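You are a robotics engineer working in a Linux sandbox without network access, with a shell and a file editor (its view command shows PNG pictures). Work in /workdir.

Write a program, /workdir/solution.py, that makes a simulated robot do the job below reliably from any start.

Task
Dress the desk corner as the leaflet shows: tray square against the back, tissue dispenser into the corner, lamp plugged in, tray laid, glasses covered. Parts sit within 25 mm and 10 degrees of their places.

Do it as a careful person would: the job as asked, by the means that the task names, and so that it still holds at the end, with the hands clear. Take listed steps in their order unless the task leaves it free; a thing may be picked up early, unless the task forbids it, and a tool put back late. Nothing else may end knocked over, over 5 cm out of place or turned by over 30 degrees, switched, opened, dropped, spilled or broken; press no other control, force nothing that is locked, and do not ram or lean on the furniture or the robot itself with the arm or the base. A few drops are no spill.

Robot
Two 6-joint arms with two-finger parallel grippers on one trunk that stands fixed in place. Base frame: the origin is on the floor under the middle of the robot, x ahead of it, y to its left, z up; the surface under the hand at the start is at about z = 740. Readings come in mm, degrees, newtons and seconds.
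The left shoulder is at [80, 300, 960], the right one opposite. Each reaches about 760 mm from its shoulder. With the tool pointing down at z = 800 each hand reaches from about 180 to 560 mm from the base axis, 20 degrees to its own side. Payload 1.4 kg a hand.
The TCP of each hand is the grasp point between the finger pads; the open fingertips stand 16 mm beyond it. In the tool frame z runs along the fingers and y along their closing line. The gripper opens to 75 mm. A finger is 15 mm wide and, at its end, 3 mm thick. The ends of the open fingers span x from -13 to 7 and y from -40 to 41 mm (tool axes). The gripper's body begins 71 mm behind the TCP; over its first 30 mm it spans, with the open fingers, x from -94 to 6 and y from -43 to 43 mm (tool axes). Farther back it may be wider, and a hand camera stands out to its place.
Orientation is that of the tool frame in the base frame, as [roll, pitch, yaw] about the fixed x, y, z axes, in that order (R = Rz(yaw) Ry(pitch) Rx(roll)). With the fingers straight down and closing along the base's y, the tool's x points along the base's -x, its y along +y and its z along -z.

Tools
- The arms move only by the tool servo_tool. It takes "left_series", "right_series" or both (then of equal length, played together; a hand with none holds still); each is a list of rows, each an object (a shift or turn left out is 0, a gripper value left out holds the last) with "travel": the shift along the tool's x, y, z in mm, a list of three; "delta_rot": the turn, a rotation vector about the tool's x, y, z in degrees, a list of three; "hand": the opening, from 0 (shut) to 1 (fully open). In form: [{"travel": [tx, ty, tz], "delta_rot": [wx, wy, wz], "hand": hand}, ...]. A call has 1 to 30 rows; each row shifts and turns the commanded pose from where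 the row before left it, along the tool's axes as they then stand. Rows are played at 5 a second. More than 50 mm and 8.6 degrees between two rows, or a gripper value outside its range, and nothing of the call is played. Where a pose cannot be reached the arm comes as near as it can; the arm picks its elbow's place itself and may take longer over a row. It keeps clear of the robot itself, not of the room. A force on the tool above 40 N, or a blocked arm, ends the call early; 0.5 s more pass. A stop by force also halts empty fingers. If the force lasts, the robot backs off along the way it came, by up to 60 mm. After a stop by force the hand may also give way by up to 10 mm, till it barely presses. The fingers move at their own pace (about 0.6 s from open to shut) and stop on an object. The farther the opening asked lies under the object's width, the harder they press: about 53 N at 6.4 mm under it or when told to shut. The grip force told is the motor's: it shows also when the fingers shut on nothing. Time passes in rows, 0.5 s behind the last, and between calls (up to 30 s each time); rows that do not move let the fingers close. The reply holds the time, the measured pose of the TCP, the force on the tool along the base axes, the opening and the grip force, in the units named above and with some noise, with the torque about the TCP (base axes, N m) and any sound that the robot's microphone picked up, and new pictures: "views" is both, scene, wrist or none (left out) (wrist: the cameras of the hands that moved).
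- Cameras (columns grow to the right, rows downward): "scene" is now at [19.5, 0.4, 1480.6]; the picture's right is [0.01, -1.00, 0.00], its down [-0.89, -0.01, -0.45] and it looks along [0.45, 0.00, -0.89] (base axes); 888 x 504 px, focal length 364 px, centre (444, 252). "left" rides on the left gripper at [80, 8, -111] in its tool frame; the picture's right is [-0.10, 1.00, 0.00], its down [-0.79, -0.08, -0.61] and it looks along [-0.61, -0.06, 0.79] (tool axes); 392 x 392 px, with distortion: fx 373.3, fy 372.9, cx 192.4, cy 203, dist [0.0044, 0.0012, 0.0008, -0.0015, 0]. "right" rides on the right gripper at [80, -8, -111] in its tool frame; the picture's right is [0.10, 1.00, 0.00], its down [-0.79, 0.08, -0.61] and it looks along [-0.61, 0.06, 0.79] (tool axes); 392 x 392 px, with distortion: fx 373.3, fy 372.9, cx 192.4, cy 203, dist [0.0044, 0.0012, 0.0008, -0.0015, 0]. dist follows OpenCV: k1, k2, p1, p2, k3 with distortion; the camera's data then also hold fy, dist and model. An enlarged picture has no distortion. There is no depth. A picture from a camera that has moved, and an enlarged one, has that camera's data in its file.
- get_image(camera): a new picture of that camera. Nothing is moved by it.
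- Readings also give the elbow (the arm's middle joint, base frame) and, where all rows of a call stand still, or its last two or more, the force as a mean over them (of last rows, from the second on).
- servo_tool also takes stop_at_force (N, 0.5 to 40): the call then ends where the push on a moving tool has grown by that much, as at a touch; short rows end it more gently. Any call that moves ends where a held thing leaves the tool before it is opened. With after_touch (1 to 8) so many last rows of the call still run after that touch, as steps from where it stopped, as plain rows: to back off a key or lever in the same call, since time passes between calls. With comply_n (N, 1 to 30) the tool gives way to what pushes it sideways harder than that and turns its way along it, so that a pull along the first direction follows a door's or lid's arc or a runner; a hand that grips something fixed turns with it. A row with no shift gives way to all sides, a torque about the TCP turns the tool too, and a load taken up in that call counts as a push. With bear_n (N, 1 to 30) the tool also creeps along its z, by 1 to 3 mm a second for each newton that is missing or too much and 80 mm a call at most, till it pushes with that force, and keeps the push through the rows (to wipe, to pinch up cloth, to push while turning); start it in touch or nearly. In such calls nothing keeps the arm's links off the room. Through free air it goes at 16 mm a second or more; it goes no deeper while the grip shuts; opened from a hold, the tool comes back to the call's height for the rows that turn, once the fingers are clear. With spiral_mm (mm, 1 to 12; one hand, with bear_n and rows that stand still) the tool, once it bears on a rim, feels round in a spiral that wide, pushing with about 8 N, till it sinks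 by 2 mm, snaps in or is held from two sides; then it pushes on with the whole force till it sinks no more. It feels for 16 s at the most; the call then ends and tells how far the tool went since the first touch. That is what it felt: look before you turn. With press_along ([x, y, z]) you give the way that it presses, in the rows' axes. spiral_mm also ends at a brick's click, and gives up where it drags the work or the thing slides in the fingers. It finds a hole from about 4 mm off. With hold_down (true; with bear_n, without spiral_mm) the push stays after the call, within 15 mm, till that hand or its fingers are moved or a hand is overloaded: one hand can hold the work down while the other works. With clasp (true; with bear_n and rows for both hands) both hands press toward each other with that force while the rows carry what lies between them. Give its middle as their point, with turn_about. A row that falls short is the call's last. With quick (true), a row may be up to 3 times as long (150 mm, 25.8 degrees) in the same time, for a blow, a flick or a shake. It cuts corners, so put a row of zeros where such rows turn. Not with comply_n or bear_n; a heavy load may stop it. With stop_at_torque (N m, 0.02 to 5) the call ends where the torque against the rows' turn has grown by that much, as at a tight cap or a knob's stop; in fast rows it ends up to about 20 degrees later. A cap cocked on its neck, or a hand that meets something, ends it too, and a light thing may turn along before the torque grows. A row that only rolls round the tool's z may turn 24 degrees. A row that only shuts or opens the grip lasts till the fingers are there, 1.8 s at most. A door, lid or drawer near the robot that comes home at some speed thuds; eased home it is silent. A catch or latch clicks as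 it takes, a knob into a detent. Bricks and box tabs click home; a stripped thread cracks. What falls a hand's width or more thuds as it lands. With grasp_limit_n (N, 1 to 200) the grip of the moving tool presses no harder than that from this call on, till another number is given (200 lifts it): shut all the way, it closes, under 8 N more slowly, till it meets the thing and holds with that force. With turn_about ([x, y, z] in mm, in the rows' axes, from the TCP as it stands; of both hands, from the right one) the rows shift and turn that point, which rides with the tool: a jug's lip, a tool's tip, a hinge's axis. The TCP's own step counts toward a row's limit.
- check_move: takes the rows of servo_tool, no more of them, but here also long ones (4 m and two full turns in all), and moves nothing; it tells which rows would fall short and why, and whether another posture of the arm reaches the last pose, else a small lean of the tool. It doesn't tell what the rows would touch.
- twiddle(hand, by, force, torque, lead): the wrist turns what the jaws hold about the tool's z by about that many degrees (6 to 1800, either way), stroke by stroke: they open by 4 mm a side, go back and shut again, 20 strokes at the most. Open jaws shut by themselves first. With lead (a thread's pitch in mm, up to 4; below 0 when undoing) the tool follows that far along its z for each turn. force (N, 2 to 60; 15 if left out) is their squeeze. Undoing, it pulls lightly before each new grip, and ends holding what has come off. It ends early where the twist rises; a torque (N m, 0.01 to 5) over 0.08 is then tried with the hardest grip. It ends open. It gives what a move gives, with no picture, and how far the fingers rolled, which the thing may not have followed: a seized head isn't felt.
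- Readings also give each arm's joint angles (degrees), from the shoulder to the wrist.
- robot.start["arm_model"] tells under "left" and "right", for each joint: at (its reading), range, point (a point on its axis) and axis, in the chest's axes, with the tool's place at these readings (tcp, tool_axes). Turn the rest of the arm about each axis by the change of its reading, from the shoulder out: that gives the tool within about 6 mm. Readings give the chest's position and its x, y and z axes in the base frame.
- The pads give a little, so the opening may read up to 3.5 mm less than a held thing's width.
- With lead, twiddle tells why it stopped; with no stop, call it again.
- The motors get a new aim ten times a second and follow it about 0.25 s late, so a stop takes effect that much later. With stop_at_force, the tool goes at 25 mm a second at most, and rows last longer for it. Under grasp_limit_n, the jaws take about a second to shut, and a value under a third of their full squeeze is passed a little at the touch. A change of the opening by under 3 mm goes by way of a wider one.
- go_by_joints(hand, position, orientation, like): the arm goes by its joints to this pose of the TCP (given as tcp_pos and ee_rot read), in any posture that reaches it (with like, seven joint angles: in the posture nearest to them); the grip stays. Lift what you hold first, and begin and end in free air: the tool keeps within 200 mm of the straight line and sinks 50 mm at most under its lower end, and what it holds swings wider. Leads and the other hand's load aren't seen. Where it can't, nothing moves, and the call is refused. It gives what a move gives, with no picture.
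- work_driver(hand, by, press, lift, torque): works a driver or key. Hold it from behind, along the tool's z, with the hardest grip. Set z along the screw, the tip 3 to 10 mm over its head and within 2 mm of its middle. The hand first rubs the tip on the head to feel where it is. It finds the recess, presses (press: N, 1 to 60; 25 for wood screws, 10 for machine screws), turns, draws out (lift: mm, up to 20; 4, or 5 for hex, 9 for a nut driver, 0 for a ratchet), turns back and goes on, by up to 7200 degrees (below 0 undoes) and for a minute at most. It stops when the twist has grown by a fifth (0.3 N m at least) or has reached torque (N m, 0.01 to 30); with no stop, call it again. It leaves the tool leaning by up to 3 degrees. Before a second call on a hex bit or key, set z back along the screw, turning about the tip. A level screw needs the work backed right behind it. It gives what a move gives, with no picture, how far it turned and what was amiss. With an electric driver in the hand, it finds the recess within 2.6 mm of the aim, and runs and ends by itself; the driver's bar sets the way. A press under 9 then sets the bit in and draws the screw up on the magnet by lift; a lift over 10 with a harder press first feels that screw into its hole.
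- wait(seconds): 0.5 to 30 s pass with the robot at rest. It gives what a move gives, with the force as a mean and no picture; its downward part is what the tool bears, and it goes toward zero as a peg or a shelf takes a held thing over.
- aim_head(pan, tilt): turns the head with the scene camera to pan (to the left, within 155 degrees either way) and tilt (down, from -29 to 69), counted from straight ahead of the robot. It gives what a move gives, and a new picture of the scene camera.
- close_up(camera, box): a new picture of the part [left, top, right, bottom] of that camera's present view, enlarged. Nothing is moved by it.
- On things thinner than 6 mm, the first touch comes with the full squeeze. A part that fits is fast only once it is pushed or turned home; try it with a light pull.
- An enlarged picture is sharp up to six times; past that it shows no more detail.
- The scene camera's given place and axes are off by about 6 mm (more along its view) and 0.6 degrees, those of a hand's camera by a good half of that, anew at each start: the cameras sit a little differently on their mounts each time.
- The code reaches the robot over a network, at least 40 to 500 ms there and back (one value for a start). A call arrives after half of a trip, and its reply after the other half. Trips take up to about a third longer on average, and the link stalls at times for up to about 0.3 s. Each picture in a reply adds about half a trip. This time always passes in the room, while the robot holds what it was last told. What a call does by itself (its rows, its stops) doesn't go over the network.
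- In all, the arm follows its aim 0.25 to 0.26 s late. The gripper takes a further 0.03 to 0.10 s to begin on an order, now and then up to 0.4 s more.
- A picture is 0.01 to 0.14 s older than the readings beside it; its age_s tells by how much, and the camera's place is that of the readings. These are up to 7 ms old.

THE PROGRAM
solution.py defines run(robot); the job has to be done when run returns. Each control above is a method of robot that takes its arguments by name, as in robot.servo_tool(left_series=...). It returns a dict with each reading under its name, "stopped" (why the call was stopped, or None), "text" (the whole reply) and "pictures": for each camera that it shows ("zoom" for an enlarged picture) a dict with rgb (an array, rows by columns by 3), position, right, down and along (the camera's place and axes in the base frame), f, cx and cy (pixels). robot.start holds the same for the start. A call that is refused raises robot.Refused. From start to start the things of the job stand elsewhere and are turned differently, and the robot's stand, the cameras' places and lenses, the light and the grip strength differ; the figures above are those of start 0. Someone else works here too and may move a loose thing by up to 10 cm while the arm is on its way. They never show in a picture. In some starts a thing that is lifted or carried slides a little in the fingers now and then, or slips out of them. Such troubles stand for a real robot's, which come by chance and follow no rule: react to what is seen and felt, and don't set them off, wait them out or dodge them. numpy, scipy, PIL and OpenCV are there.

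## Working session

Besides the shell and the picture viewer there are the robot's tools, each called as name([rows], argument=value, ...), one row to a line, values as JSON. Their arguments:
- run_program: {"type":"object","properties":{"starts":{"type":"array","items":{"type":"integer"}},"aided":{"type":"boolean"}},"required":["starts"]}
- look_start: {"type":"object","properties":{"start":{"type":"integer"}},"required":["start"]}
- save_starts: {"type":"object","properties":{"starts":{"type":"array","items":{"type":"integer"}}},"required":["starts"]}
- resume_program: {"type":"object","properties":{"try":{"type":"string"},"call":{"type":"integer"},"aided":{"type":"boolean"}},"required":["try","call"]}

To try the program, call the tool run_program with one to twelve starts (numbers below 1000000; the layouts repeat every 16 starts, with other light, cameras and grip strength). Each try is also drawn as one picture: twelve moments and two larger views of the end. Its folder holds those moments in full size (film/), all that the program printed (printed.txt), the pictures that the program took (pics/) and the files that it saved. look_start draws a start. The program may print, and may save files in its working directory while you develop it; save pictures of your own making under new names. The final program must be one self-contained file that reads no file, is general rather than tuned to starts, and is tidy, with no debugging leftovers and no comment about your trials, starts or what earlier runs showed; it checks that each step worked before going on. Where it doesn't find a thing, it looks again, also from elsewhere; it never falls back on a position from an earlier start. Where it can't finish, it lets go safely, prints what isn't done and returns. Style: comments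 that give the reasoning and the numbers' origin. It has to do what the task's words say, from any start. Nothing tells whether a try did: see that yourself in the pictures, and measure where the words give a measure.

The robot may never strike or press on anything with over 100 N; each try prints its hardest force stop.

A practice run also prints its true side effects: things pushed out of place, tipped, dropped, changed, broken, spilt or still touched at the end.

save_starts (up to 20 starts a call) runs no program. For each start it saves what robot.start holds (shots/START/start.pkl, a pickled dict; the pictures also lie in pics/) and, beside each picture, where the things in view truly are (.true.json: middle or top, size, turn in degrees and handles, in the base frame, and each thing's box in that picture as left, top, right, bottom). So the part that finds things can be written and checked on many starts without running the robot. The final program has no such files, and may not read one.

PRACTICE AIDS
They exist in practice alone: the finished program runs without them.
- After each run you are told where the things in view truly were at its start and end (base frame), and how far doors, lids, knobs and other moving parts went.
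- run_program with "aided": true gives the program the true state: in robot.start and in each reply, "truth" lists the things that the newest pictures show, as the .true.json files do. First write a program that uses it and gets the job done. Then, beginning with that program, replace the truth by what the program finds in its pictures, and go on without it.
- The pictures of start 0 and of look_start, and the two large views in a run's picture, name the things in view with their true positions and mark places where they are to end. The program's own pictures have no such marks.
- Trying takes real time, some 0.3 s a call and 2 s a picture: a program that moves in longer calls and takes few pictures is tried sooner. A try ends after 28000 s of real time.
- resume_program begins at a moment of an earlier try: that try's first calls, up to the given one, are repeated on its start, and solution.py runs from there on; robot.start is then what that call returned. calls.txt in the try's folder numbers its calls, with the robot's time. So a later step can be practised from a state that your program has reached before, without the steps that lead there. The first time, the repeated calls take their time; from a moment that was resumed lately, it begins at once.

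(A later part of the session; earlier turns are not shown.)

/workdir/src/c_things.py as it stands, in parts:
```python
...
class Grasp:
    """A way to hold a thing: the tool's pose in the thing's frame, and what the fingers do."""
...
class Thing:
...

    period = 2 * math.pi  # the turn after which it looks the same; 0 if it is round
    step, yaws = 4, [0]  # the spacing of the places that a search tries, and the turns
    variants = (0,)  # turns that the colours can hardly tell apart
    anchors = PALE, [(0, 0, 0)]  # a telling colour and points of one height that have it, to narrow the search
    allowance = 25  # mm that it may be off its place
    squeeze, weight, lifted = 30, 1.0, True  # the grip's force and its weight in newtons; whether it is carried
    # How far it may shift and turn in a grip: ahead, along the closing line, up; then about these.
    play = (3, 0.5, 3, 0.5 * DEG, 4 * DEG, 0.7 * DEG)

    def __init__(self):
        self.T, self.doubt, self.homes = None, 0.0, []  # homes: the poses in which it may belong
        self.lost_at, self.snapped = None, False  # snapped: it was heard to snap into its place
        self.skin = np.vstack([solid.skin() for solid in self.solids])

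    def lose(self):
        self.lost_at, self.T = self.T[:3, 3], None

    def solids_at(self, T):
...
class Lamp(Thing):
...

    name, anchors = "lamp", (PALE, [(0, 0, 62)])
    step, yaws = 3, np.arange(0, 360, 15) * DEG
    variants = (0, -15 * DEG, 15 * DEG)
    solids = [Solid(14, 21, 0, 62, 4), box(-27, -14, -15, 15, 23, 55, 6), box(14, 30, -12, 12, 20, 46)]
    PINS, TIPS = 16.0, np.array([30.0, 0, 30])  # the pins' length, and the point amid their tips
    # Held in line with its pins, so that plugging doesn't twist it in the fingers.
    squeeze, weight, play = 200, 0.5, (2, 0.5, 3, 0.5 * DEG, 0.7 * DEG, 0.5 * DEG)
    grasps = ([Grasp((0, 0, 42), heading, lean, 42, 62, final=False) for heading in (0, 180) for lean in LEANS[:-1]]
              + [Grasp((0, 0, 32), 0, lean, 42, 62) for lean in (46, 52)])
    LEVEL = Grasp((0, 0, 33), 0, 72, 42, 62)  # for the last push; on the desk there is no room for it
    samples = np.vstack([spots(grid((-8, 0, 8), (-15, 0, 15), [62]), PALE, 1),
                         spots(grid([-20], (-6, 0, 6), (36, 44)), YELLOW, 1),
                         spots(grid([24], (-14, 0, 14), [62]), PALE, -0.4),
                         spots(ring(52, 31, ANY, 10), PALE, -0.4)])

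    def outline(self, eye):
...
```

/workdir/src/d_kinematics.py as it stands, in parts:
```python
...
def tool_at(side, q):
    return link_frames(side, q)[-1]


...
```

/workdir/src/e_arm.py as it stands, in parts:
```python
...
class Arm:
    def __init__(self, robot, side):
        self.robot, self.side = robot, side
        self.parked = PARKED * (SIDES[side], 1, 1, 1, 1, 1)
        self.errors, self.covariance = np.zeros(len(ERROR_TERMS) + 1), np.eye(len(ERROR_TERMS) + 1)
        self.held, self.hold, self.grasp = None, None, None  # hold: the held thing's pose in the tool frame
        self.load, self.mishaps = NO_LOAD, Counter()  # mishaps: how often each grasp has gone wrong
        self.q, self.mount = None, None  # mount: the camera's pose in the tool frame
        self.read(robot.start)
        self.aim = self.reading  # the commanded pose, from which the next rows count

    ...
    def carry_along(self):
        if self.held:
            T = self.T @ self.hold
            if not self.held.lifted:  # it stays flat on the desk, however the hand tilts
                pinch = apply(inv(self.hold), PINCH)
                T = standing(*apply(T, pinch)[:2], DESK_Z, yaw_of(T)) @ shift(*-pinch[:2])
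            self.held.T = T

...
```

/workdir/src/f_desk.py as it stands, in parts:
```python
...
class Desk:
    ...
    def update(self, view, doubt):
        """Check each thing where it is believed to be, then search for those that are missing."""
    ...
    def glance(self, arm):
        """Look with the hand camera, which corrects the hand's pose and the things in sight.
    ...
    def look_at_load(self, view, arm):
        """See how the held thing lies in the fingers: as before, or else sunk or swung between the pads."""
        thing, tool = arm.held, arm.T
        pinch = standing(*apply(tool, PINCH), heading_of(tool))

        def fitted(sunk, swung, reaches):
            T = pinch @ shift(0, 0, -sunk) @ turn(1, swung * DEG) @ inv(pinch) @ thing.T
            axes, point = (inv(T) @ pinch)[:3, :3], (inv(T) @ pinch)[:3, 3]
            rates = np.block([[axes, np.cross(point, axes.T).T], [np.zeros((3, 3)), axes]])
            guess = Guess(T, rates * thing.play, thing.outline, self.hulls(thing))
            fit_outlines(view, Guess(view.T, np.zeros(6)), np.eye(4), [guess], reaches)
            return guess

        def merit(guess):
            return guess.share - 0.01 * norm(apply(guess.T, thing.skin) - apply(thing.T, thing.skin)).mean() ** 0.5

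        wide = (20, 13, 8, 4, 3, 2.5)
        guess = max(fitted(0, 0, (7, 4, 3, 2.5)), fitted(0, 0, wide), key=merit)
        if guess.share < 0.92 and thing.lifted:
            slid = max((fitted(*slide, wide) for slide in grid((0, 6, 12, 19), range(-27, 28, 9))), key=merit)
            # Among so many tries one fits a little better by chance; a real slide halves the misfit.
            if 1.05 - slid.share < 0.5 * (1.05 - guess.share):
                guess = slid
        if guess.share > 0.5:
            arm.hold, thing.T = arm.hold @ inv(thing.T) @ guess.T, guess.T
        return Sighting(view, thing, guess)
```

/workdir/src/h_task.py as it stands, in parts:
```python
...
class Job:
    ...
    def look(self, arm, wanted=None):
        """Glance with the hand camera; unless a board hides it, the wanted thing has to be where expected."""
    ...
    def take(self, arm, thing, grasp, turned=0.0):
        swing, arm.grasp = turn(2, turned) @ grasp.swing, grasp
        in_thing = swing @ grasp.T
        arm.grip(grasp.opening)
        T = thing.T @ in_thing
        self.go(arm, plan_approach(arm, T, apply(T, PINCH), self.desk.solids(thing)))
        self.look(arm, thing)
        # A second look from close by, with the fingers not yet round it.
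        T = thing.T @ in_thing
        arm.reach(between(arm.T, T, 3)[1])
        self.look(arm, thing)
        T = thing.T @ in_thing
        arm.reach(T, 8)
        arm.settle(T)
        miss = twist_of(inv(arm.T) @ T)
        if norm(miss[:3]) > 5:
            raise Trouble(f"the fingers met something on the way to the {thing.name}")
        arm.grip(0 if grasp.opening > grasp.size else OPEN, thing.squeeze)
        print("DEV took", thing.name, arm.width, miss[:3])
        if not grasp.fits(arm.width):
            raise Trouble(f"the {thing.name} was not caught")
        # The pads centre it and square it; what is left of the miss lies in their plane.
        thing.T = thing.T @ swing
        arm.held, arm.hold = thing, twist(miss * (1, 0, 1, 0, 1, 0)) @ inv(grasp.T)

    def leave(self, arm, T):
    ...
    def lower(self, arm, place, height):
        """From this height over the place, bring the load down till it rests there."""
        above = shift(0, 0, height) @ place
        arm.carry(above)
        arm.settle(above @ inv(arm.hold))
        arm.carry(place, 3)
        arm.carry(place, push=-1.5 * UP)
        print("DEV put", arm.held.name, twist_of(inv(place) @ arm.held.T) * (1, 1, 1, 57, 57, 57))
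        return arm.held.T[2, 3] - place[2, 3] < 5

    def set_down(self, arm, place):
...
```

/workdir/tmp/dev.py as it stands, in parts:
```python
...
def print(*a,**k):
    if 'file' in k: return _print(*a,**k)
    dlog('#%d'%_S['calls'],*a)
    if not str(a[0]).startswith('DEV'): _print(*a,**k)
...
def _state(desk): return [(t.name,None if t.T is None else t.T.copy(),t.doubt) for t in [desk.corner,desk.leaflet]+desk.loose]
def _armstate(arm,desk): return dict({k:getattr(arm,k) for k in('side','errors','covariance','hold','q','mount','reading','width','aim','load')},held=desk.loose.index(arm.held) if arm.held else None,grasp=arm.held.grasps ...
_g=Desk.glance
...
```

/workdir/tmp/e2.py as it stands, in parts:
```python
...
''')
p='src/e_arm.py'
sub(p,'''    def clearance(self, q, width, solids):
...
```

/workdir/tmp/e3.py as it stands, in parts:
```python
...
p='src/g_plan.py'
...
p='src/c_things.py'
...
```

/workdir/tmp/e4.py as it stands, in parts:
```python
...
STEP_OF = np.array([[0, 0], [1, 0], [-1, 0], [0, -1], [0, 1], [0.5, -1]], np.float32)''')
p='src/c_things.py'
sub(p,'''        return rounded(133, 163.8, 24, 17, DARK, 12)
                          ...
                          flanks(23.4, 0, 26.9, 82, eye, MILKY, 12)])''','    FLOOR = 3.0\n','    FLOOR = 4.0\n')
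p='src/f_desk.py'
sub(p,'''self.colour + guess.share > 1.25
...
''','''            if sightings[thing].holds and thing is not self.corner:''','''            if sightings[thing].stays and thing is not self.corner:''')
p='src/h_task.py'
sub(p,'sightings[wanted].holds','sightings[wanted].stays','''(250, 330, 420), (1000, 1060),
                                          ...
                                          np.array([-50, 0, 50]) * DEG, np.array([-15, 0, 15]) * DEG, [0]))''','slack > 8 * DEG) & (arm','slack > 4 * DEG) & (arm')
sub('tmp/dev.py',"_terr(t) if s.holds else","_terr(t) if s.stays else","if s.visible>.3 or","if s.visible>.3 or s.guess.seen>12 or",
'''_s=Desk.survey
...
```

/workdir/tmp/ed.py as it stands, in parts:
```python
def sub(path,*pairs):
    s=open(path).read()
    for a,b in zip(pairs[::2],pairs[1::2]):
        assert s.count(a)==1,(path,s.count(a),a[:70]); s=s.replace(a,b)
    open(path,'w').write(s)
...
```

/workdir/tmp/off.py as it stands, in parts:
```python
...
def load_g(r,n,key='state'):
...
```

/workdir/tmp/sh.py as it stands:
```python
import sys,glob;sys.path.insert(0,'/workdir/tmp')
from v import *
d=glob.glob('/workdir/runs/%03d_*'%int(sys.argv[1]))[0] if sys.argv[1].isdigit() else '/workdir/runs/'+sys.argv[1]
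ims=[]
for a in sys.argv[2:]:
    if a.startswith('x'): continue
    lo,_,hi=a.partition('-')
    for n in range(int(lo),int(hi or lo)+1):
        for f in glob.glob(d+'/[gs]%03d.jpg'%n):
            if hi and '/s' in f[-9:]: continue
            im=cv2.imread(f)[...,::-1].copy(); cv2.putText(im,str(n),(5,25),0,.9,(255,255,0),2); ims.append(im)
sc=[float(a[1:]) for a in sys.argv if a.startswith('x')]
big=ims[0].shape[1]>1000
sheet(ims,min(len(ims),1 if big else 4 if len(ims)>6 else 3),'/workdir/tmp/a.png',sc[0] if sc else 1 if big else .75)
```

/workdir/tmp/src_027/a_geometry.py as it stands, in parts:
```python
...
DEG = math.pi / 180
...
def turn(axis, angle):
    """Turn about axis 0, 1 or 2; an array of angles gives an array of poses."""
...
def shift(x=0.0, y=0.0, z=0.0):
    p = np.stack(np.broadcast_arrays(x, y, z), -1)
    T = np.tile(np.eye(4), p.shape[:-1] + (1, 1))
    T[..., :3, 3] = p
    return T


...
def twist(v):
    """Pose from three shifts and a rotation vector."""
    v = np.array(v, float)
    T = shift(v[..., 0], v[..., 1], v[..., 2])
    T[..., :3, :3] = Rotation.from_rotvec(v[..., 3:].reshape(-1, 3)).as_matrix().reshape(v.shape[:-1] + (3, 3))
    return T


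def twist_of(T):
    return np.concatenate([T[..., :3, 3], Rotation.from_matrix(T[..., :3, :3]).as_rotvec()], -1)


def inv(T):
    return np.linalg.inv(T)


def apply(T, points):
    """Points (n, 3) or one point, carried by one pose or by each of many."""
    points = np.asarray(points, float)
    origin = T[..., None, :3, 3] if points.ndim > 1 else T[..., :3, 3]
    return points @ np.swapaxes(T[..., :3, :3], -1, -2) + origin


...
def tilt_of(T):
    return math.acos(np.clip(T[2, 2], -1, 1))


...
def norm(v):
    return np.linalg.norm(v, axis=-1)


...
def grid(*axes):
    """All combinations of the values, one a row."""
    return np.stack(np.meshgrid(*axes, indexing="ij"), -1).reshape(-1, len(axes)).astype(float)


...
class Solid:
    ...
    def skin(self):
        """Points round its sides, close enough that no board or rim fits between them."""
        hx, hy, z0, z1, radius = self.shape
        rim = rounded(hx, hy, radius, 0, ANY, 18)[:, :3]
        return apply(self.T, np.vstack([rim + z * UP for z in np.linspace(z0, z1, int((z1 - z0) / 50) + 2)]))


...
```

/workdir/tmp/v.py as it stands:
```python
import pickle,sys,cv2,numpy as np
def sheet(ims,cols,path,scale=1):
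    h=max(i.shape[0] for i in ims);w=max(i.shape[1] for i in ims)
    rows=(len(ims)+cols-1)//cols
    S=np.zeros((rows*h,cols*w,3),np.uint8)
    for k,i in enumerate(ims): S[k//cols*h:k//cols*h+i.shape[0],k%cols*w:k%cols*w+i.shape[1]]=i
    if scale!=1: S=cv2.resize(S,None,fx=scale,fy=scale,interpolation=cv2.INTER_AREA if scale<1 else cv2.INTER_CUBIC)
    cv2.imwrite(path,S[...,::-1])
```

```bash
cd /workdir && python3 tmp/sh.py 036_start22 29 30 31 33 x1.0; grep -B14 -A14 "something lies" runs/036_start23/dev.txt | grep -v "stops so far" | cut -c1-210; echo; grep -B10 -A6 "out of reach" runs/036_start25/dev.txt | grep -v "REPLY [a-z_]* stops so far: [0-9]*$" | cut -c1-330
```

```text
#176 DEV tips [10.9  0.7 -0.3] 8 (-1,-1,-1,-1d tilt90)
#177 DEV tips [10.9  1.2 -0.7] 12 (-1,-1,-1,-1d tilt90)
#179 REPLY servo_tool heard: snap
#179 DEV tips [13.7  1.8 -0.3] 14 (-1,0,-1,-0d tilt90)
#180 DEV tips [13.7  2.3  0.4] 0 (-1,1,-0,-1d tilt90)
#184 g035 r [518. -12. 864.] d [ 0.3 -0.8  0.2] [ 0.1 -0.3 -0.1] n151 sh0.86 u1.8 des:0.9/0.9/0.5 lam:0.9/0.9/0.8(-2,-1,-0,-0d tilt90)
#191 s036 tra(-0,-2,-0,-0d) tis(-1,-2,-0,-0d) bot(-1,-2,1) bot(-0,-2,0) lam(-0,-2,-0,0d tilt90) cov(-1,-2,1) cov(-1,-2,1) rem(0,-0,0,-0d) tum(-0,-2,-0) tum(-0,-2,0)
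#191 DEV move right bottle 1.2 [545.8  93.  743.9] True 6
#195 g037 r [ 340. -260.  894.] d [0.2 0.5 1.2] [-0.2 -0.1 -0.5] n171 sh0.89 u2.0 des:1.0/0.9/0.2 tra:1.0/1.0/0.2(-0,-2,-0,-0d) bot:-0.0/0.8/1.0(-1,-2,1) tum:0.8/0.9/0.4(-0,-2,-0)
#197 g038 r [ 377. -263.  860.] d [0.3 0.2 0.2] [-0.1  0.1 -0. ] n141 sh0.85 u1.0 des:1.0/0.8/0.2 tra:1.0/0.9/0.2(-0,-2,-0,-0d) bot:-0.6/0.8/1.0(-1,-2,1) tum:1.0/0.9/0.2(-0,-2,-0)
#199 DEV took bottle 47.9 [-0.5  0.4  0.8]
#201 g039 r [ 416. -264.  864.] d [-0.1  0.   0. ] [0. 0. 0.] n19 sh1.00 u0.7 *bot:-0.4/0.7/0.9(1,-1,-1) tra:1.0/1.0/0.2(-0,-2,-0,-0d)
#204 g040 r [541.  90. 870.] d [-0.8 -0.2 -1.3] [-0.3 -0.1  0.1] n34 sh0.78 u1.4 *bot:-0.2/0.8/0.9(0,-3,-1 tilt2) tis:0.7/1.0/0.1(-1,-2,-0,-0d)
#210 DEV put bottle [ 3.7  2.1  5.   0.2 -0.7  0.2]
#210 something lies under the bottle
#213 g041 r [290. 186. 863.] d [ 0.8  0.7 -0.4] [-0.2  0.1 -0.2] n69 sh0.92 u1.3 *bot:-0.3/0.8/0.9(0,-3,0 tilt1) tis:0.3/0.9/0.4(-0,-2,-0,-0d)
#219 DEV put bottle [ 1.2  1.   1.   0.1 -0.3  0.2]
#223 g042 r [253. 123. 900.] d [ 0.6 -0.3  0.1] [ 0.3 -0.1  0.1] n193 sh0.90 u1.5 tis:0.4/0.9/0.6(-0,-2,-0,-0d) bot:0.0/0.9/0.9(-2,-4,1) rem:-0.2/0.8/0.4(-0,0,0,-0d)
#230 s043 tra(-0,-2,-0,-0d) tis(-1,-2,-0,-0d) bot(-1,-2,1) bot(-0,-2,0) lam(0,-2,-0,1d tilt90) cov(-1,-2,1) cov(-1,-2,1) rem(0,-0,0,-0d) tum(-0,-2,-0) tum(-0,-2,0)
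#230 DEV move left bottle 0.6 [545.8  93.  743.9] True 4
#234 g044 l [284. 202. 872.] d [-0.8 -0.1  1.2] [0.  0.1 0.2] n249 sh0.83 u1.5 des:1.0/0.8/0.5 tra:0.4/0.5/0.3X(-0,-2,-0,-0d) bot:0.8/0.9/0.9(-2,-2,1) lam:0.7/0.9/0.8(0,-1,-0,0d tilt90)
#236 g045 l [290. 199. 851.] d [0.3 0.2 0.2] [-0.   0.1 -0.1] n210 sh0.85 u1.0 des:1.0/0.8/0.4 tra:0.3/0.6/0.2X(-0,-2,-0,-0d) bot:0.0/0.9/1.0(-2,-2,1) lam:0.7/0.9/0.8(0,-1,-0,0d tilt90)
#238 DEV took bottle 47.9 [-0.3  0.7 -0.2]
#240 g046 l [292. 198. 864.] d [-0.1  0.  -0.1] [ 0.  0. -0.] n35 sh0.27 u0.4 *bot:-0.2/0.8/0.9(-1,-1,0) des:0.0/0.1/0.0X tra:0.3/0.2/0.1X(-0,-2,-0,-0d)
#243 g047 l [542.  92. 866.] d [-0.  -0.8 -0.4] [ 0.3  0.1 -0.1] n70 sh0.79 u1.4 *bot:-0.2/0.9/0.9(-2,-2,0 tilt1) des:1.0/0.7/0.1X lam:1.0/0.8/0.1(0,-1,-0,0d tilt90)
#249 DEV put bottle [ 0.1 -0.4  0.2 -0.1  0.1 -0. ]
#253 g048 l [479.  95. 908.] d [0.1 1.4 0.6] [-0.2 -0.  -0.2] n208 sh0.97 u2.1 des:1.0/1.0/0.2 tra:0.7/1.0/0.1(-0,-2,-0,-0d) bot:1.0/0.9/1.0(-2,-1,0) lam:1.0/1.0/0.4(-0,-2,-0,0d tilt90)
#260 s049 tra(-0,-2,-0,0d) tis(-0,-2,-0,-0d) bot(-0,-2,0) bot(-0,-2,0) lam(0,-2,-0,1d tilt90) cov(-1,-2,1) cov(-1,-2,1) rem(0,-0,0,-0d) tum(-0,-2,-0) tum(-0,-2,0)
#260 DEV move right bottle 0.7 [ 545.7 -117.   743.9] True 4

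#103 g021 l [258. 220. 764.] d [0. 0. 0.] [-0.  0.  0.]  *tra:0.8/1.0/0.1X(5,3,0,0d)
#103 DEV tray [ 2.  -1.1] [ 0.3 -0.8  0.7  0. ] (5,3,0,0d)
#105 g022 l [235. 212. 765.] d [ 0.1  0.1 -0. ] [ 0.  0. -0.]  *tra:0.7/0.9/0.1X(4,1,-0,-1d)
#105 DEV tray [ 1.5 -1.1] [ 0.9 -0.6  0.7  0. ] (4,1,-0,-1d)
#107 g023 l [233. 190. 766.] d [-0.   0.1  0. ] [-0.1 -0.   0. ]  *tra:0.8/0.9/0.1X(4,2,0,-0d)
#107 DEV tray [16.9 -6.1] [ 2.1 -3.7  0.8  0. ] (4,2,0,-0d)
#109 g024 l [216. 182. 767.] d [ 0. -0. -0.] [-0. -0.  0.]  *tra:0.9/0.9/0.1X(3,2,-0,-1d)
#109 DEV tray [-1.2 -4.6] [ 2.9 -0.9  0.2 -0. ] (3,2,-0,-1d)
#111 g025 l [232. 154. 767.] d [-0.1  0.  -0.1] [-0. -0. -0.]  *tra:0.6/1.0/0.1X(3,2,0,-1d)
#111 DEV tray [14.4 -5.1] [ 3.4 -3.2 -0.3 -0. ] (3,2,0,-1d)
#112 REPLY servo_tool left hand out of reach, approached as far as the arm can: row 8 (row 8: joint 6 at its end (1 is at the shoulder); short by 4.0 mm and 1.0 degrees)
#112 the left arm stopped: out of reach
#116 g026 l [235. 158. 830.] d [-0.  -0.1 -0. ] [-0.   0.1  0. ] n18 sh1.00 u0.3 tra:1.0/1.0/0.2(2,1,0,-1d)
#122 s027 tra(0,1,-0,-0d) tis(1,-0,-0,0d) bot(0,-0,1) bot(0,0,1) lam(1,-0,-0,-1d tilt90) cov(1,-1,1) cov(0,-1,1) rem(1,2,1,-1d) tum(1,0,-0) tum(1,0,-0)
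#122 DEV slide left 31 10 [129.   -2.3  24.2]
#126 g028 l [240. 168. 840.] d [-0.2 -0.4  0.3] [0.1 0.3 0. ] n141 sh0.53 u1.1 tra:1.0/1.0/0.3(0,1,-0,-0d) bot:0.5/1.0/0.1(0,-0,1) cov:0.6/0.2/0.9X(0,-1,1) tum:0.4/0.3/0.2X(1,0,-0)
#128 g029 l [237. 136. 802.] d [ 0.3 -0.1  0.1] [-0.  -0.  -0.1] n116 sh0.39 u0.5 tra:1.0/1.0/0.3(0,1,-0,-0d) cov:0.6/0.2/0.9X(0,-1,1) tum:0.6/0.1/0.2X(1,0,-0)
#132 DEV took tray 12.3 [-0.6 -0.6 -0. ]
```

View /workdir/tmp/a.png

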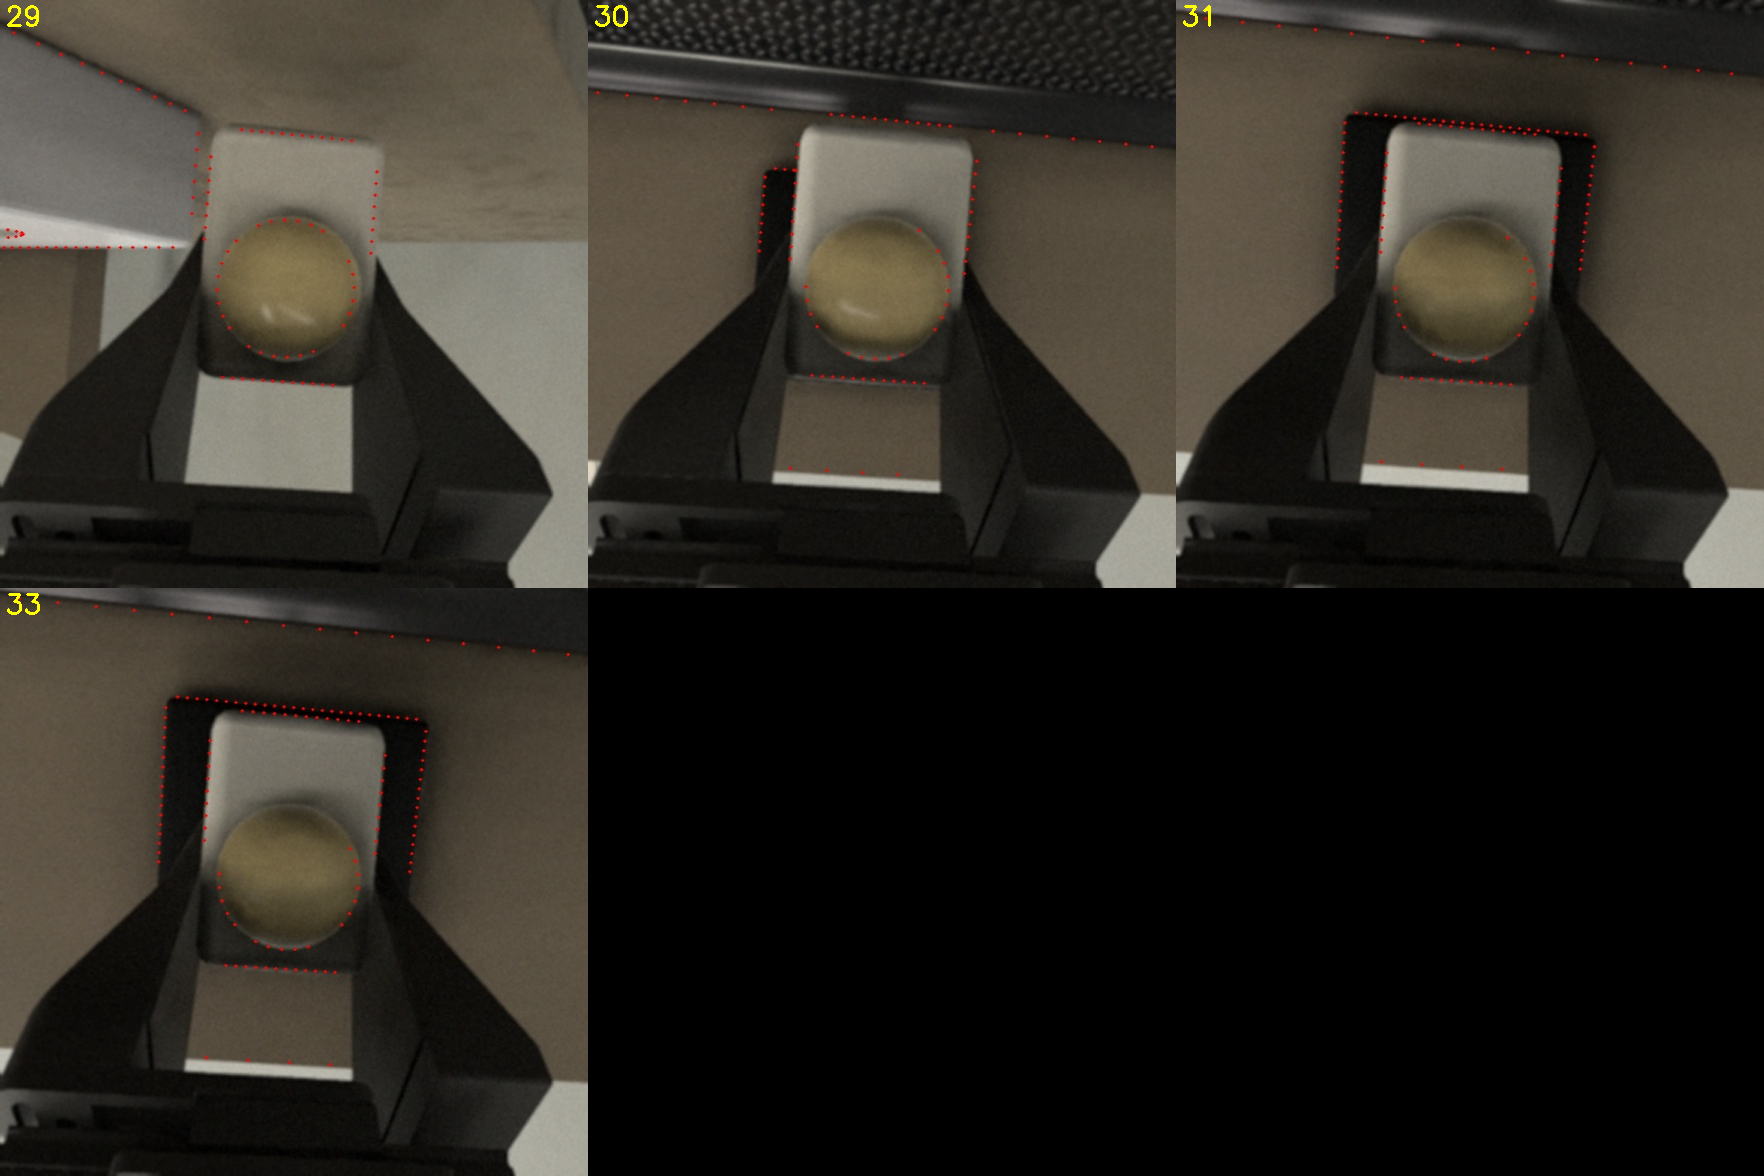

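```bash
cd /workdir && grep -o -H "g[0-9]* . .*\*lam[^ ]* tilt[0-9]*" runs/02[5-9]*/dev.txt runs/03*/dev.txt | sed 's/\[.*\*lam/ lam/' | awk '{t=substr($NF,5)+0; if (t<87||t>93) print}' | cut -c1-120 | head -30
cat > tmp/q.py <<'EOF'
import sys,pickle; sys.path.insert(0,'/workdir/tmp')
from off import *
np.set_printoptions(linewidth=200,suppress=True,precision=1)
M=pickle.load(open('/workdir/runs/%s/mov.pkl'%sys.argv[1],'rb'))
for m in M:
    if int(sys.argv[2])<=m['n']<=int(sys.argv[3]):
        print(m['n'],m['side'][0],len(m['c']),'q',m['q']/DEG,'c-q',(m['c'][-1]-m['q'])/DEG,'tcp',tool_at(m['side'],m['q'])[:3,3],'cmd',tool_at(m['side'],m['c'][-1])[:3,3])
EOF
python3 tmp/q.py 036_start23 202 211; cat tmp/off.py
```

```text
runs/036_start22/dev.txt:g031 r  lam:-0.3/0.9/1.0(2,0,0,1d tilt98
runs/036_start22/dev.txt:g032 r  lam:-0.3/0.8/1.0(2,0,-1,0d tilt98
runs/036_start22/dev.txt:g033 r  lam:-0.3/0.9/1.0(2,1,-0,1d tilt99
runs/036_start22/dev.txt:g034 r  lam:-0.2/0.9/1.0(2,1,-0,1d tilt99
runs/036_start22/dev.txt:g035 r  lam:-0.3/0.9/1.0(3,-0,-1,-0d tilt99
runs/036_start22/dev.txt:g036 r  lam:-0.2/0.9/1.0(2,1,-1,0d tilt99
runs/036_start22/dev.txt:g037 r  lam:-0.3/0.9/1.0(2,1,-1,0d tilt100
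runs/036_start22/dev.txt:g038 r  lam:-0.3/0.9/1.0(3,-1,-1,-0d tilt99
runs/036_start22/dev.txt:g039 r  lam:-0.3/0.9/1.0(2,1,-1,-0d tilt100
runs/036_start22/dev.txt:g040 r  lam:-0.2/0.8/1.0(6,3,0,0d tilt99
203 r 32 q [40.4 53.2 62.1 17.8  6.4  5.7] c-q [-0.1 -0.9 -0.6 -1.5  0.1  0.1] tcp [544.3  93.  871.9] cmd [551.8  97.4 889.1]
204 r 1 q [40.4 53.3 61.8 18.   6.4  5.8] c-q [-0.1 -1.  -0.3 -1.7  0.2  0. ] tcp [544.7  93.3 872.2] cmd [551.8  97.4 889.1]
205 r 8 q [40.6 55.2 64.8 13.4  6.7  6. ] c-q [ 0.1 -0.6  0.3 -2.8  0.4  0.2] tcp [542.6  94.5 843.8] cmd [550.  100.2 856. ]
206 r 2 q [40.5 55.2 65.3 12.5  6.8  6. ] c-q [-0.1 -1.6  0.6 -2.8  0.3  0.2] tcp [544.4  93.3 843. ] cmd [552.9  97.9 863.6]
207 r 2 q [40.5 54.9 66.  12.5  6.7  6. ] c-q [-0.1 -1.6  0.2 -1.7 -0.   0.1] tcp [542.   92.1 841.3] cmd [548.9  96.2 861. ]
208 r 2 q [40.5 55.1 65.  12.9  6.8  6. ] c-q [-0.2 -0.7 -0.2 -2.1 -0.1 -0.1] tcp [543.9  93.8 844.3] cmd [552.   98.6 858.5]
209 r 5 q [40.4 55.4 65.7 11.1  6.7  6. ] c-q [-0.1 -0.3 -0.  -1.8 -0.1  0.1] tcp [546.3  94.5 841. ] cmd [551.7  98.2 848.9]
210 r 5 q [40.6 55.4 65.9 11.2  6.6  5.9] c-q [0.1 1.1 1.  1.6 0.  0.2] tcp [544.   95.5 839.4] cmd [533.6  87.8 817.1]
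211 r 9 q [40.5 53.7 64.4 14.   6.5  6. ] c-q [ 0.  -1.5 -1.2 -1.3  0.1 -0.1] tcp [544.8  95.6 860.5] cmd [553.6 103.2 888. ]
import sys,pickle,time,glob;sys.path.insert(0,'/workdir/tmp')
from v import *
exec(''.join(open(f).read() for f in sorted(glob.glob('/workdir/src/[a-z]_*.py'))))
np.set_printoptions(linewidth=200,suppress=True,precision=1)
def rundir(r): return glob.glob('/workdir/runs/%03d_*'%r)[0] if isinstance(r,int) else '/workdir/runs/'+r
class FakeRobot:
    def __init__(s,pic=None): s.pic=pic
    def get_image(s,camera): return {'pictures':{camera:s.pic}}
def mkdesk(state,wood={}):
    d=Desk(None)
    for t,(n,T,doubt) in zip([d.corner,d.leaflet]+d.loose,state): t.T,t.doubt=T,doubt
    d.wood=dict(wood); return d
def mkarm(side,robot=None):
    class R: start={side+'_tcp_pos':[300,300*SIDES[side],1030],side+'_ee_rot':[180,0,180],side+'_grip_width':75}
    a=Arm(R,side); a.robot=robot; return a
def load_g(r,n,key='state'):
    G=pickle.load(open(rundir(r)+'/g%03d.pkl'%n,'rb')); d=mkdesk(G[key],G['wood']); a=mkarm(G['arm']['side'],FakeRobot(G['pic']))
    a.__dict__.update(G['arm'])
    def send(*x,**k):
        if 'reply' in G: a.read(G['reply'])
        return {'pictures':{a.side:G['pic']}}
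    a.send=send
    if a.held is not None: a.held=d.loose[a.held]; a.grasp=a.held.grasps[a.grasp] if a.grasp<len(a.held.grasps) else a.held.grasps[0]
    return d,a,G
def load_s(r,n,key='state'):
    G=pickle.load(open(rundir(r)+'/s%03d.pkl'%n,'rb')); d=mkdesk(G[key],G['wood']); T=G['T']
    v=View(dict(rgb=G['rgb'],f=G['f'],cx=G['centre'][0]+.5,cy=G['centre'][1]+.5,position=T[:3,3],right=T[:3,0],down=T[:3,1],along=T[:3,2])); v.wood=G['wood']['scene']; d.scene_pose=T
    return d,v,G
def draw(v,desk,things,k=1,samples=False):
    im=cv2.resize(v.rgb,None,fx=k,fy=k,interpolation=cv2.INTER_CUBIC)
    for t in things:
        if t.T is None: continue
        for u in (v.project(t.guess(t.T,1,desk.hulls(t)).edges_in(v)[:,:3])+.5)*k-.5: cv2.circle(im,(int(u[0]*16),int(u[1]*16)),16,(255,0,0),-1,cv2.LINE_AA,4)
        if samples:
            for u,s in zip((v.project(apply(facing(v,t,t.T[None])[0],t.samples[:,:3]))+.5)*k-.5,t.samples): cv2.circle(im,(int(u[0]*16),int(u[1]*16)),24,(0,255,0) if s[4]>0 else (0,0,255),-1,cv2.LINE_AA,4)
    return im
```

```bash
cd /workdir && cat > tmp/p.py <<'EOF'
from ed import *
sub('src/c_things.py','''    play = (3, 0.5, 3, 0.5 * DEG, 4 * DEG, 0.7 * DEG)
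''','''    play = (3, 0.5, 3, 0.5 * DEG, 4 * DEG, 0.7 * DEG)
    slips = grid((0, 6, 12, 19), range(-27, 28, 9))  # tried where that doesn't fit: mm sunk, degrees swung
''','''    grasps = ([Grasp((0, 0, 42), heading''','''    slips = grid((0, 6, 12, 19), [0])  # held at its middle it has no cause to swing, nor would that show from behind
    grasps = ([Grasp((0, 0, 42), heading''')
sub('src/f_desk.py','''        def fitted(sunk, swung, reaches):
            T = pinch @ shift(0, 0, -sunk) @ turn(1, swung * DEG) @ inv(pinch) @ thing.T
''','''        def slipped(sunk, swung):
            return pinch @ shift(0, 0, -sunk) @ turn(1, swung * DEG) @ inv(pinch) @ thing.T

        def fitted(T, reaches):
''','''        wide = (20, 13, 8, 4, 3, 2.5)
        guess = max(fitted(0, 0, (7, 4, 3, 2.5)), fitted(0, 0, wide), key=merit)
''','''        narrow, wide = (7, 4, 3, 2.5), (20, 13, 8, 4, 3, 2.5)
        as_taken = tool @ arm.first_hold if thing.lifted else thing.T
        guess = max(fitted(thing.T, narrow), fitted(thing.T, wide), fitted(as_taken, narrow), key=merit)
''','''fitted(*slide, wide) for slide in grid((0, 6, 12, 19), range(-27, 28, 9)))''','''fitted(slipped(*slip), wide) for slip in thing.slips)''',
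'as before, or else sunk','as before, as it was taken, or else sunk')
sub('src/e_arm.py','''        self.held, self.hold, self.grasp = None, None, None  # hold: the held thing's pose in the tool frame
''','''        self.held, self.grasp = None, None
        self.hold, self.first_hold = None, None  # the held thing's pose in the tool frame: now, and as taken
''')
sub('src/h_task.py','''        arm.held, arm.hold = thing, twist(miss * (1, 0, 1, 0, 1, 0)) @ inv(grasp.T)
''','''        arm.held = thing
        arm.hold = arm.first_hold = twist(miss * (1, 0, 1, 0, 1, 0)) @ inv(grasp.T)
''','''        return arm.held.T[2, 3] - place[2, 3] < 5
''','''        if arm.held.T[2, 3] - place[2, 3] > 4:  # it may only have sunk in the fingers
            self.look(arm)
        return arm.held.T[2, 3] - place[2, 3] < 5
''')
sub('tmp/dev.py',"'hold','q'","'hold','first_hold','q'")
sub('tmp/off.py',"    a.__dict__.update(G['arm'])\n","    a.__dict__.update(G['arm'])\n    if a.first_hold is None: a.first_hold=a.hold\n")
EOF
PYTHONPATH=tmp python3 tmp/p.py && cat > tmp/q.py <<'EOF'
import sys,pickle; sys.path.insert(0,'/workdir/tmp')
from off import *
h=None
for n in range(29,36):
    d,a,G=load_g('036_start22',n)
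    if h is None: h0=h=a.hold
    a.first_hold=h0; a.hold=h; a.carry_along()
    v,S=d.glance(a); h=a.hold
    print(n,twist_of(inv(h0)@h)*(1,1,1,57,57,57),S[a.held].guess.share)
EOF
python3 tmp/q.py; python3 tmp/sh.py 036_start25 26 28 29 x1.0
```

```text
29 [-0.3 -0.2  0.9  0.1 -0.3  0. ] 0.72170824
30 [-1.3 -0.3  0.4 -0.1  0.  -0.1] 0.71014494
31 [-3.2  0.   0.3 -0.  -0.1 -0.1] 0.7523781
32 [-6.5  0.2  1.4  0.  -0.  -0.1] 0.7714286
33 [-6.9  0.2  1.3  0.2 -0.2 -0.1] 0.85458547
34 [-7.   0.2  1.3  0.2 -0.3 -0.1] 0.78571427
35 [-6.8  0.2  1.4  0.1 -0.5 -0.2] 0.7887324
```

View /workdir/tmp/a.png

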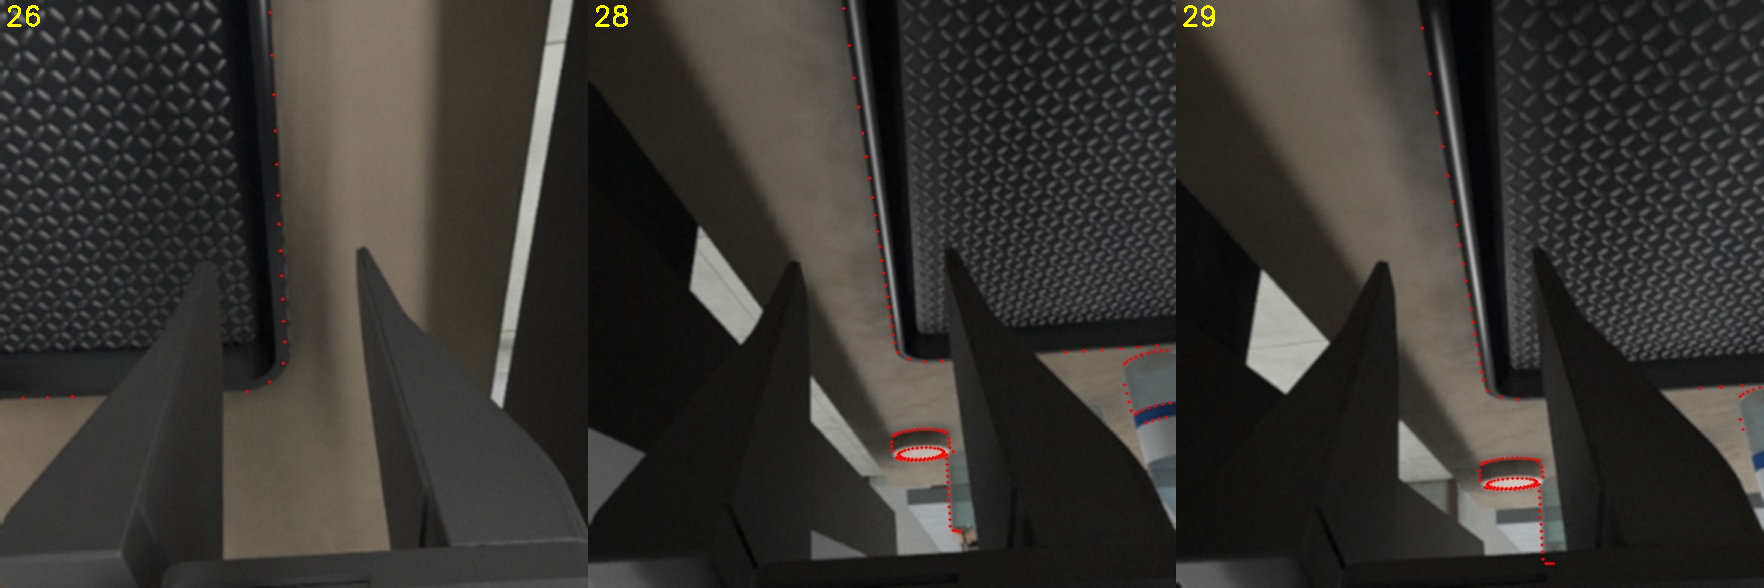

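```bash
cd /workdir && nproc && cat > tmp/thold.py <<'EOF'
import sys,pickle,os; sys.path.insert(0,'/workdir/tmp')
os.environ['OMP_NUM_THREADS']='1'
from off import *
from multiprocessing import Pool
cv2.setNumThreads(1)
NAMES={'tray':'guest tray','tissue dispenser':'tissue dispenser','bottle':'mini water bottle','lamp':'plug-in lamp','cover':'glass cover','remote':'television handset','tumbler':'small tumbler'}
def terr(t,truth):
    tr=[x for x in truth if x['name']==NAMES[t.name]]
    if not tr: return None
    mid=apply(t.T,(1.6 if t.name=='lamp' else 0,0,t.skin[:,2].max()/2))
    x=min(tr,key=lambda x:norm(np.array(x['centre'])-mid))
    tilt=x.get('tilt',0) or 0
    mine=math.acos(t.T[2,0])/DEG if t.name=='lamp' else tilt_of(t.T)/DEG
    return np.r_[mid-x['centre'],mine,tilt]
def one(r):
    out=[];prev=None;st=None
    for f in sorted(glob.glob('/workdir/runs/%s/g*.pkl'%r)):
        n=int(f[-7:-4]); G=pickle.load(open(f,'rb'))
        if G['arm']['held'] is None or G['pic'] is None: prev=None; continue
        if G['arm']['grasp'] is None: prev=None; continue
        d,a,G=load_g(r,n)
        if not a.held.lifted: continue
        if prev!=n-1: st=dict(hold=a.hold,first_hold=a.hold,seats=[a.hold]); h0=a.hold
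        a.__dict__.update(st); a.carry_along(); prev=n
        v,S=d.glance(a); st={k:getattr(a,k) for k in st}
        e=terr(a.held,G['truth'])
        sh=S[a.held].guess.share; T=a.held.T; a.held.T=a.T@h0; e0=terr(a.held,G['truth'])
        if e is not None: out.append((r,n,a.held.name,e,e0,sh))
    return out
if __name__=='__main__':
    runs=[os.path.basename(p) for p in sorted(glob.glob('/workdir/runs/0*')) if int(os.path.basename(p)[:3]) in (29,31) or int(os.path.basename(p)[:3])>=36]
    with Pool(os.cpu_count()) as p: R=sum(p.map(one,runs,1),[])
    pickle.dump(R,open('/workdir/tmp/thold.pkl','wb'))
    for name in NAMES:
        X=[x for x in R if x[2]==name]
        if not X: continue
        E=np.array([x[3] for x in X]); E0=np.array([x[4] for x in X]); d=norm(E[:,:3]); d0=norm(E0[:,:3])
        print(name,len(X),'fit rms',np.sqrt((E[:,:3]**2).mean(0)),'p50/90/max',np.percentile(d,(50,90,100)),'| unfitted',np.percentile(d0,(50,90,100)))
    for x in R:
        if norm(x[3][:3])>4.5 or abs(x[3][3]-x[3][4])>4 or norm(x[4][:3])>6: print(x[0],x[1],x[2][:4],x[3],'unfit',x[4][:4],'%.2f'%x[5])
EOF
time python3 tmp/thold.py
```

```text
2
tissue dispenser 38 fit rms [1.3 1.3 0.7] p50/90/max [1.6 2.8 4. ] | unfitted [1.8 3.5 4.6]
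bottle 71 fit rms [1.3 2.  0.9] p50/90/max [2.2 3.9 4.5] | unfitted [2.1 3.8 7.5]
lamp 107 fit rms [1.5 1.3 0.8] p50/90/max [1.7 3.2 6.9] | unfitted [2.1 5.5 7.3]
cover 148 fit rms [0.9 1.7 1.2] p50/90/max [2.  3.3 4.9] | unfitted [2.3 3.5 4.7]
remote 57 fit rms [1.6 2.4 1.1] p50/90/max [ 2.2  3.7 10.5] | unfitted [ 2.2  3.5 10.5]
tumbler 68 fit rms [1.  2.2 1.2] p50/90/max [2.1 4.2 6.2] | unfitted [ 2.1  4.3 30.4]
029_start13 48 remo [-5.2  8.8  1.2  0.2  2. ] unfit [-5.2  8.8  1.2  0.2] 0.17
029_start13 49 remo [ 0.  10.1  2.7  0.2  2. ] unfit [ 0.  10.1  2.7  0.2] 0.21
029_start9 82 remo [ 4.3 -0.5 -2.3  0.4  1. ] unfit [ 2.2 -0.3 -1.7  0.4] 0.64
031_start18 41 bott [-1.3 -2.  -0.1  0.9  1. ] unfit [-0.8 -1.8  6.3  2.7] 0.94
031_start18 67 tumb [-1.  -3.6  2.2  4.5  2. ] unfit [-0.2 -4.  30.2  0.1] 0.88
031_start18 68 tumb [-2.1 -1.9  0.7  0.8  4. ] unfit [-4.9 -3.5 29.2  4. ] 0.73
031_start20 66 tumb [ 0.3 -4.5  0.2  0.9  1. ] unfit [ 1.1 -1.9 -1.2  0.1] 0.97
031_start22 30 lamp [ 1.9 -0.3  0.2 90.6 90. ] unfit [ 6.3 -0.4 -1.3 90.1] 0.97
031_start22 77 cove [-0.3  2.6  4.1  0.6  2. ] unfit [-0.2  2.1  3.6  1.8] 0.91
031_start23 31 bott [ 0.3 -2.2 -0.4  0.7  2. ] unfit [ 0.4 -2.3  5.9  2.5] 0.76
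036_start22 31 lamp [ 2.3 -0.1  0.9 81.3 98. ] unfit [ 5.5 -0.2  1.1 81.4] 0.75
036_start22 32 lamp [-1.2 -0.1  0.7 81.3 98. ] unfit [ 5.5 -0.3  0.3 81.4] 0.77
036_start22 33 lamp [-1.4  0.3  0.8 80.5 99. ] unfit [ 5.7  0.2  0.7 80.7] 0.85
036_start22 34 lamp [-1.5  0.9  0.8 80.3 99. ] unfit [ 5.7  0.8  0.7 80.6] 0.79
036_start22 35 lamp [-0.9 -0.5  0.7 79.9 99. ] unfit [ 6.3 -0.6  0.5 80.4] 0.79
036_start22 36 lamp [-1.1  0.3 -0.2 79.7 99. ] unfit [ 6.2  0.3 -0.3 80.3] 0.81
036_start22 37 lamp [ -1.9   0.4   0.4  79.3 100. ] unfit [ 5.5  0.3  0.2 80.1] 0.81
036_start22 38 lamp [-0.3 -1.1  0.2 79.5 99. ] unfit [ 7.2 -1.1  0.  80.3] 0.80
036_start22 39 lamp [ -1.7   1.4   0.4  79.1 100. ] unfit [ 5.8  1.3  0.3 80. ] 0.82
036_start22 40 lamp [ 6.3  2.6  1.  80.5 99. ] unfit [ 6.5  3.1  0.2 80.2] 0.76
036_start22 78 remo [ 5.6  0.3 -2.1  0.3  0. ] unfit [ 2.  -0.   2.3  0.5] 0.79
036_start22 87 tumb [-1.7 -4.1  4.3  4.5  6. ] unfit [-2.  -4.2  8.4  0.4] 0.71
036_start22 102 cove [-0.2  1.2  2.   1.8  6. ] unfit [-0.4  0.9  0.5  1.9] 0.90
036_start22 103 cove [-0.7  1.1  2.5  0.6  5. ] unfit [-0.9  0.7  0.9  3.5] 0.88
036_start23 41 bott [ 0.1 -3.5  0.1  0.2  1. ] unfit [-0.1 -4.1  6.2  1.7] 0.75
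036_start23 65 tumb [-1.8 -4.5  0.9  2.6  2. ] unfit [-0.1 -2.1  0.7  0.8] 0.88
036_start26 39 bott [-1.  -3.9 -1.4  2.   0. ] unfit [-3.5 -6.6  0.1  0.2] 0.75
036_start26 63 tumb [-1.2 -4.7  0.3  0.2  2. ] unfit [-1.5 -4.7  1.   2.2] 0.69
036_start26 74 cove [-2.  -4.1  0.1  3.1  0. ] unfit [-2.2 -4.   0.7  0. ] 0.82
real	1m48.725s
user	3m29.731s
sys	0m0.806s
```

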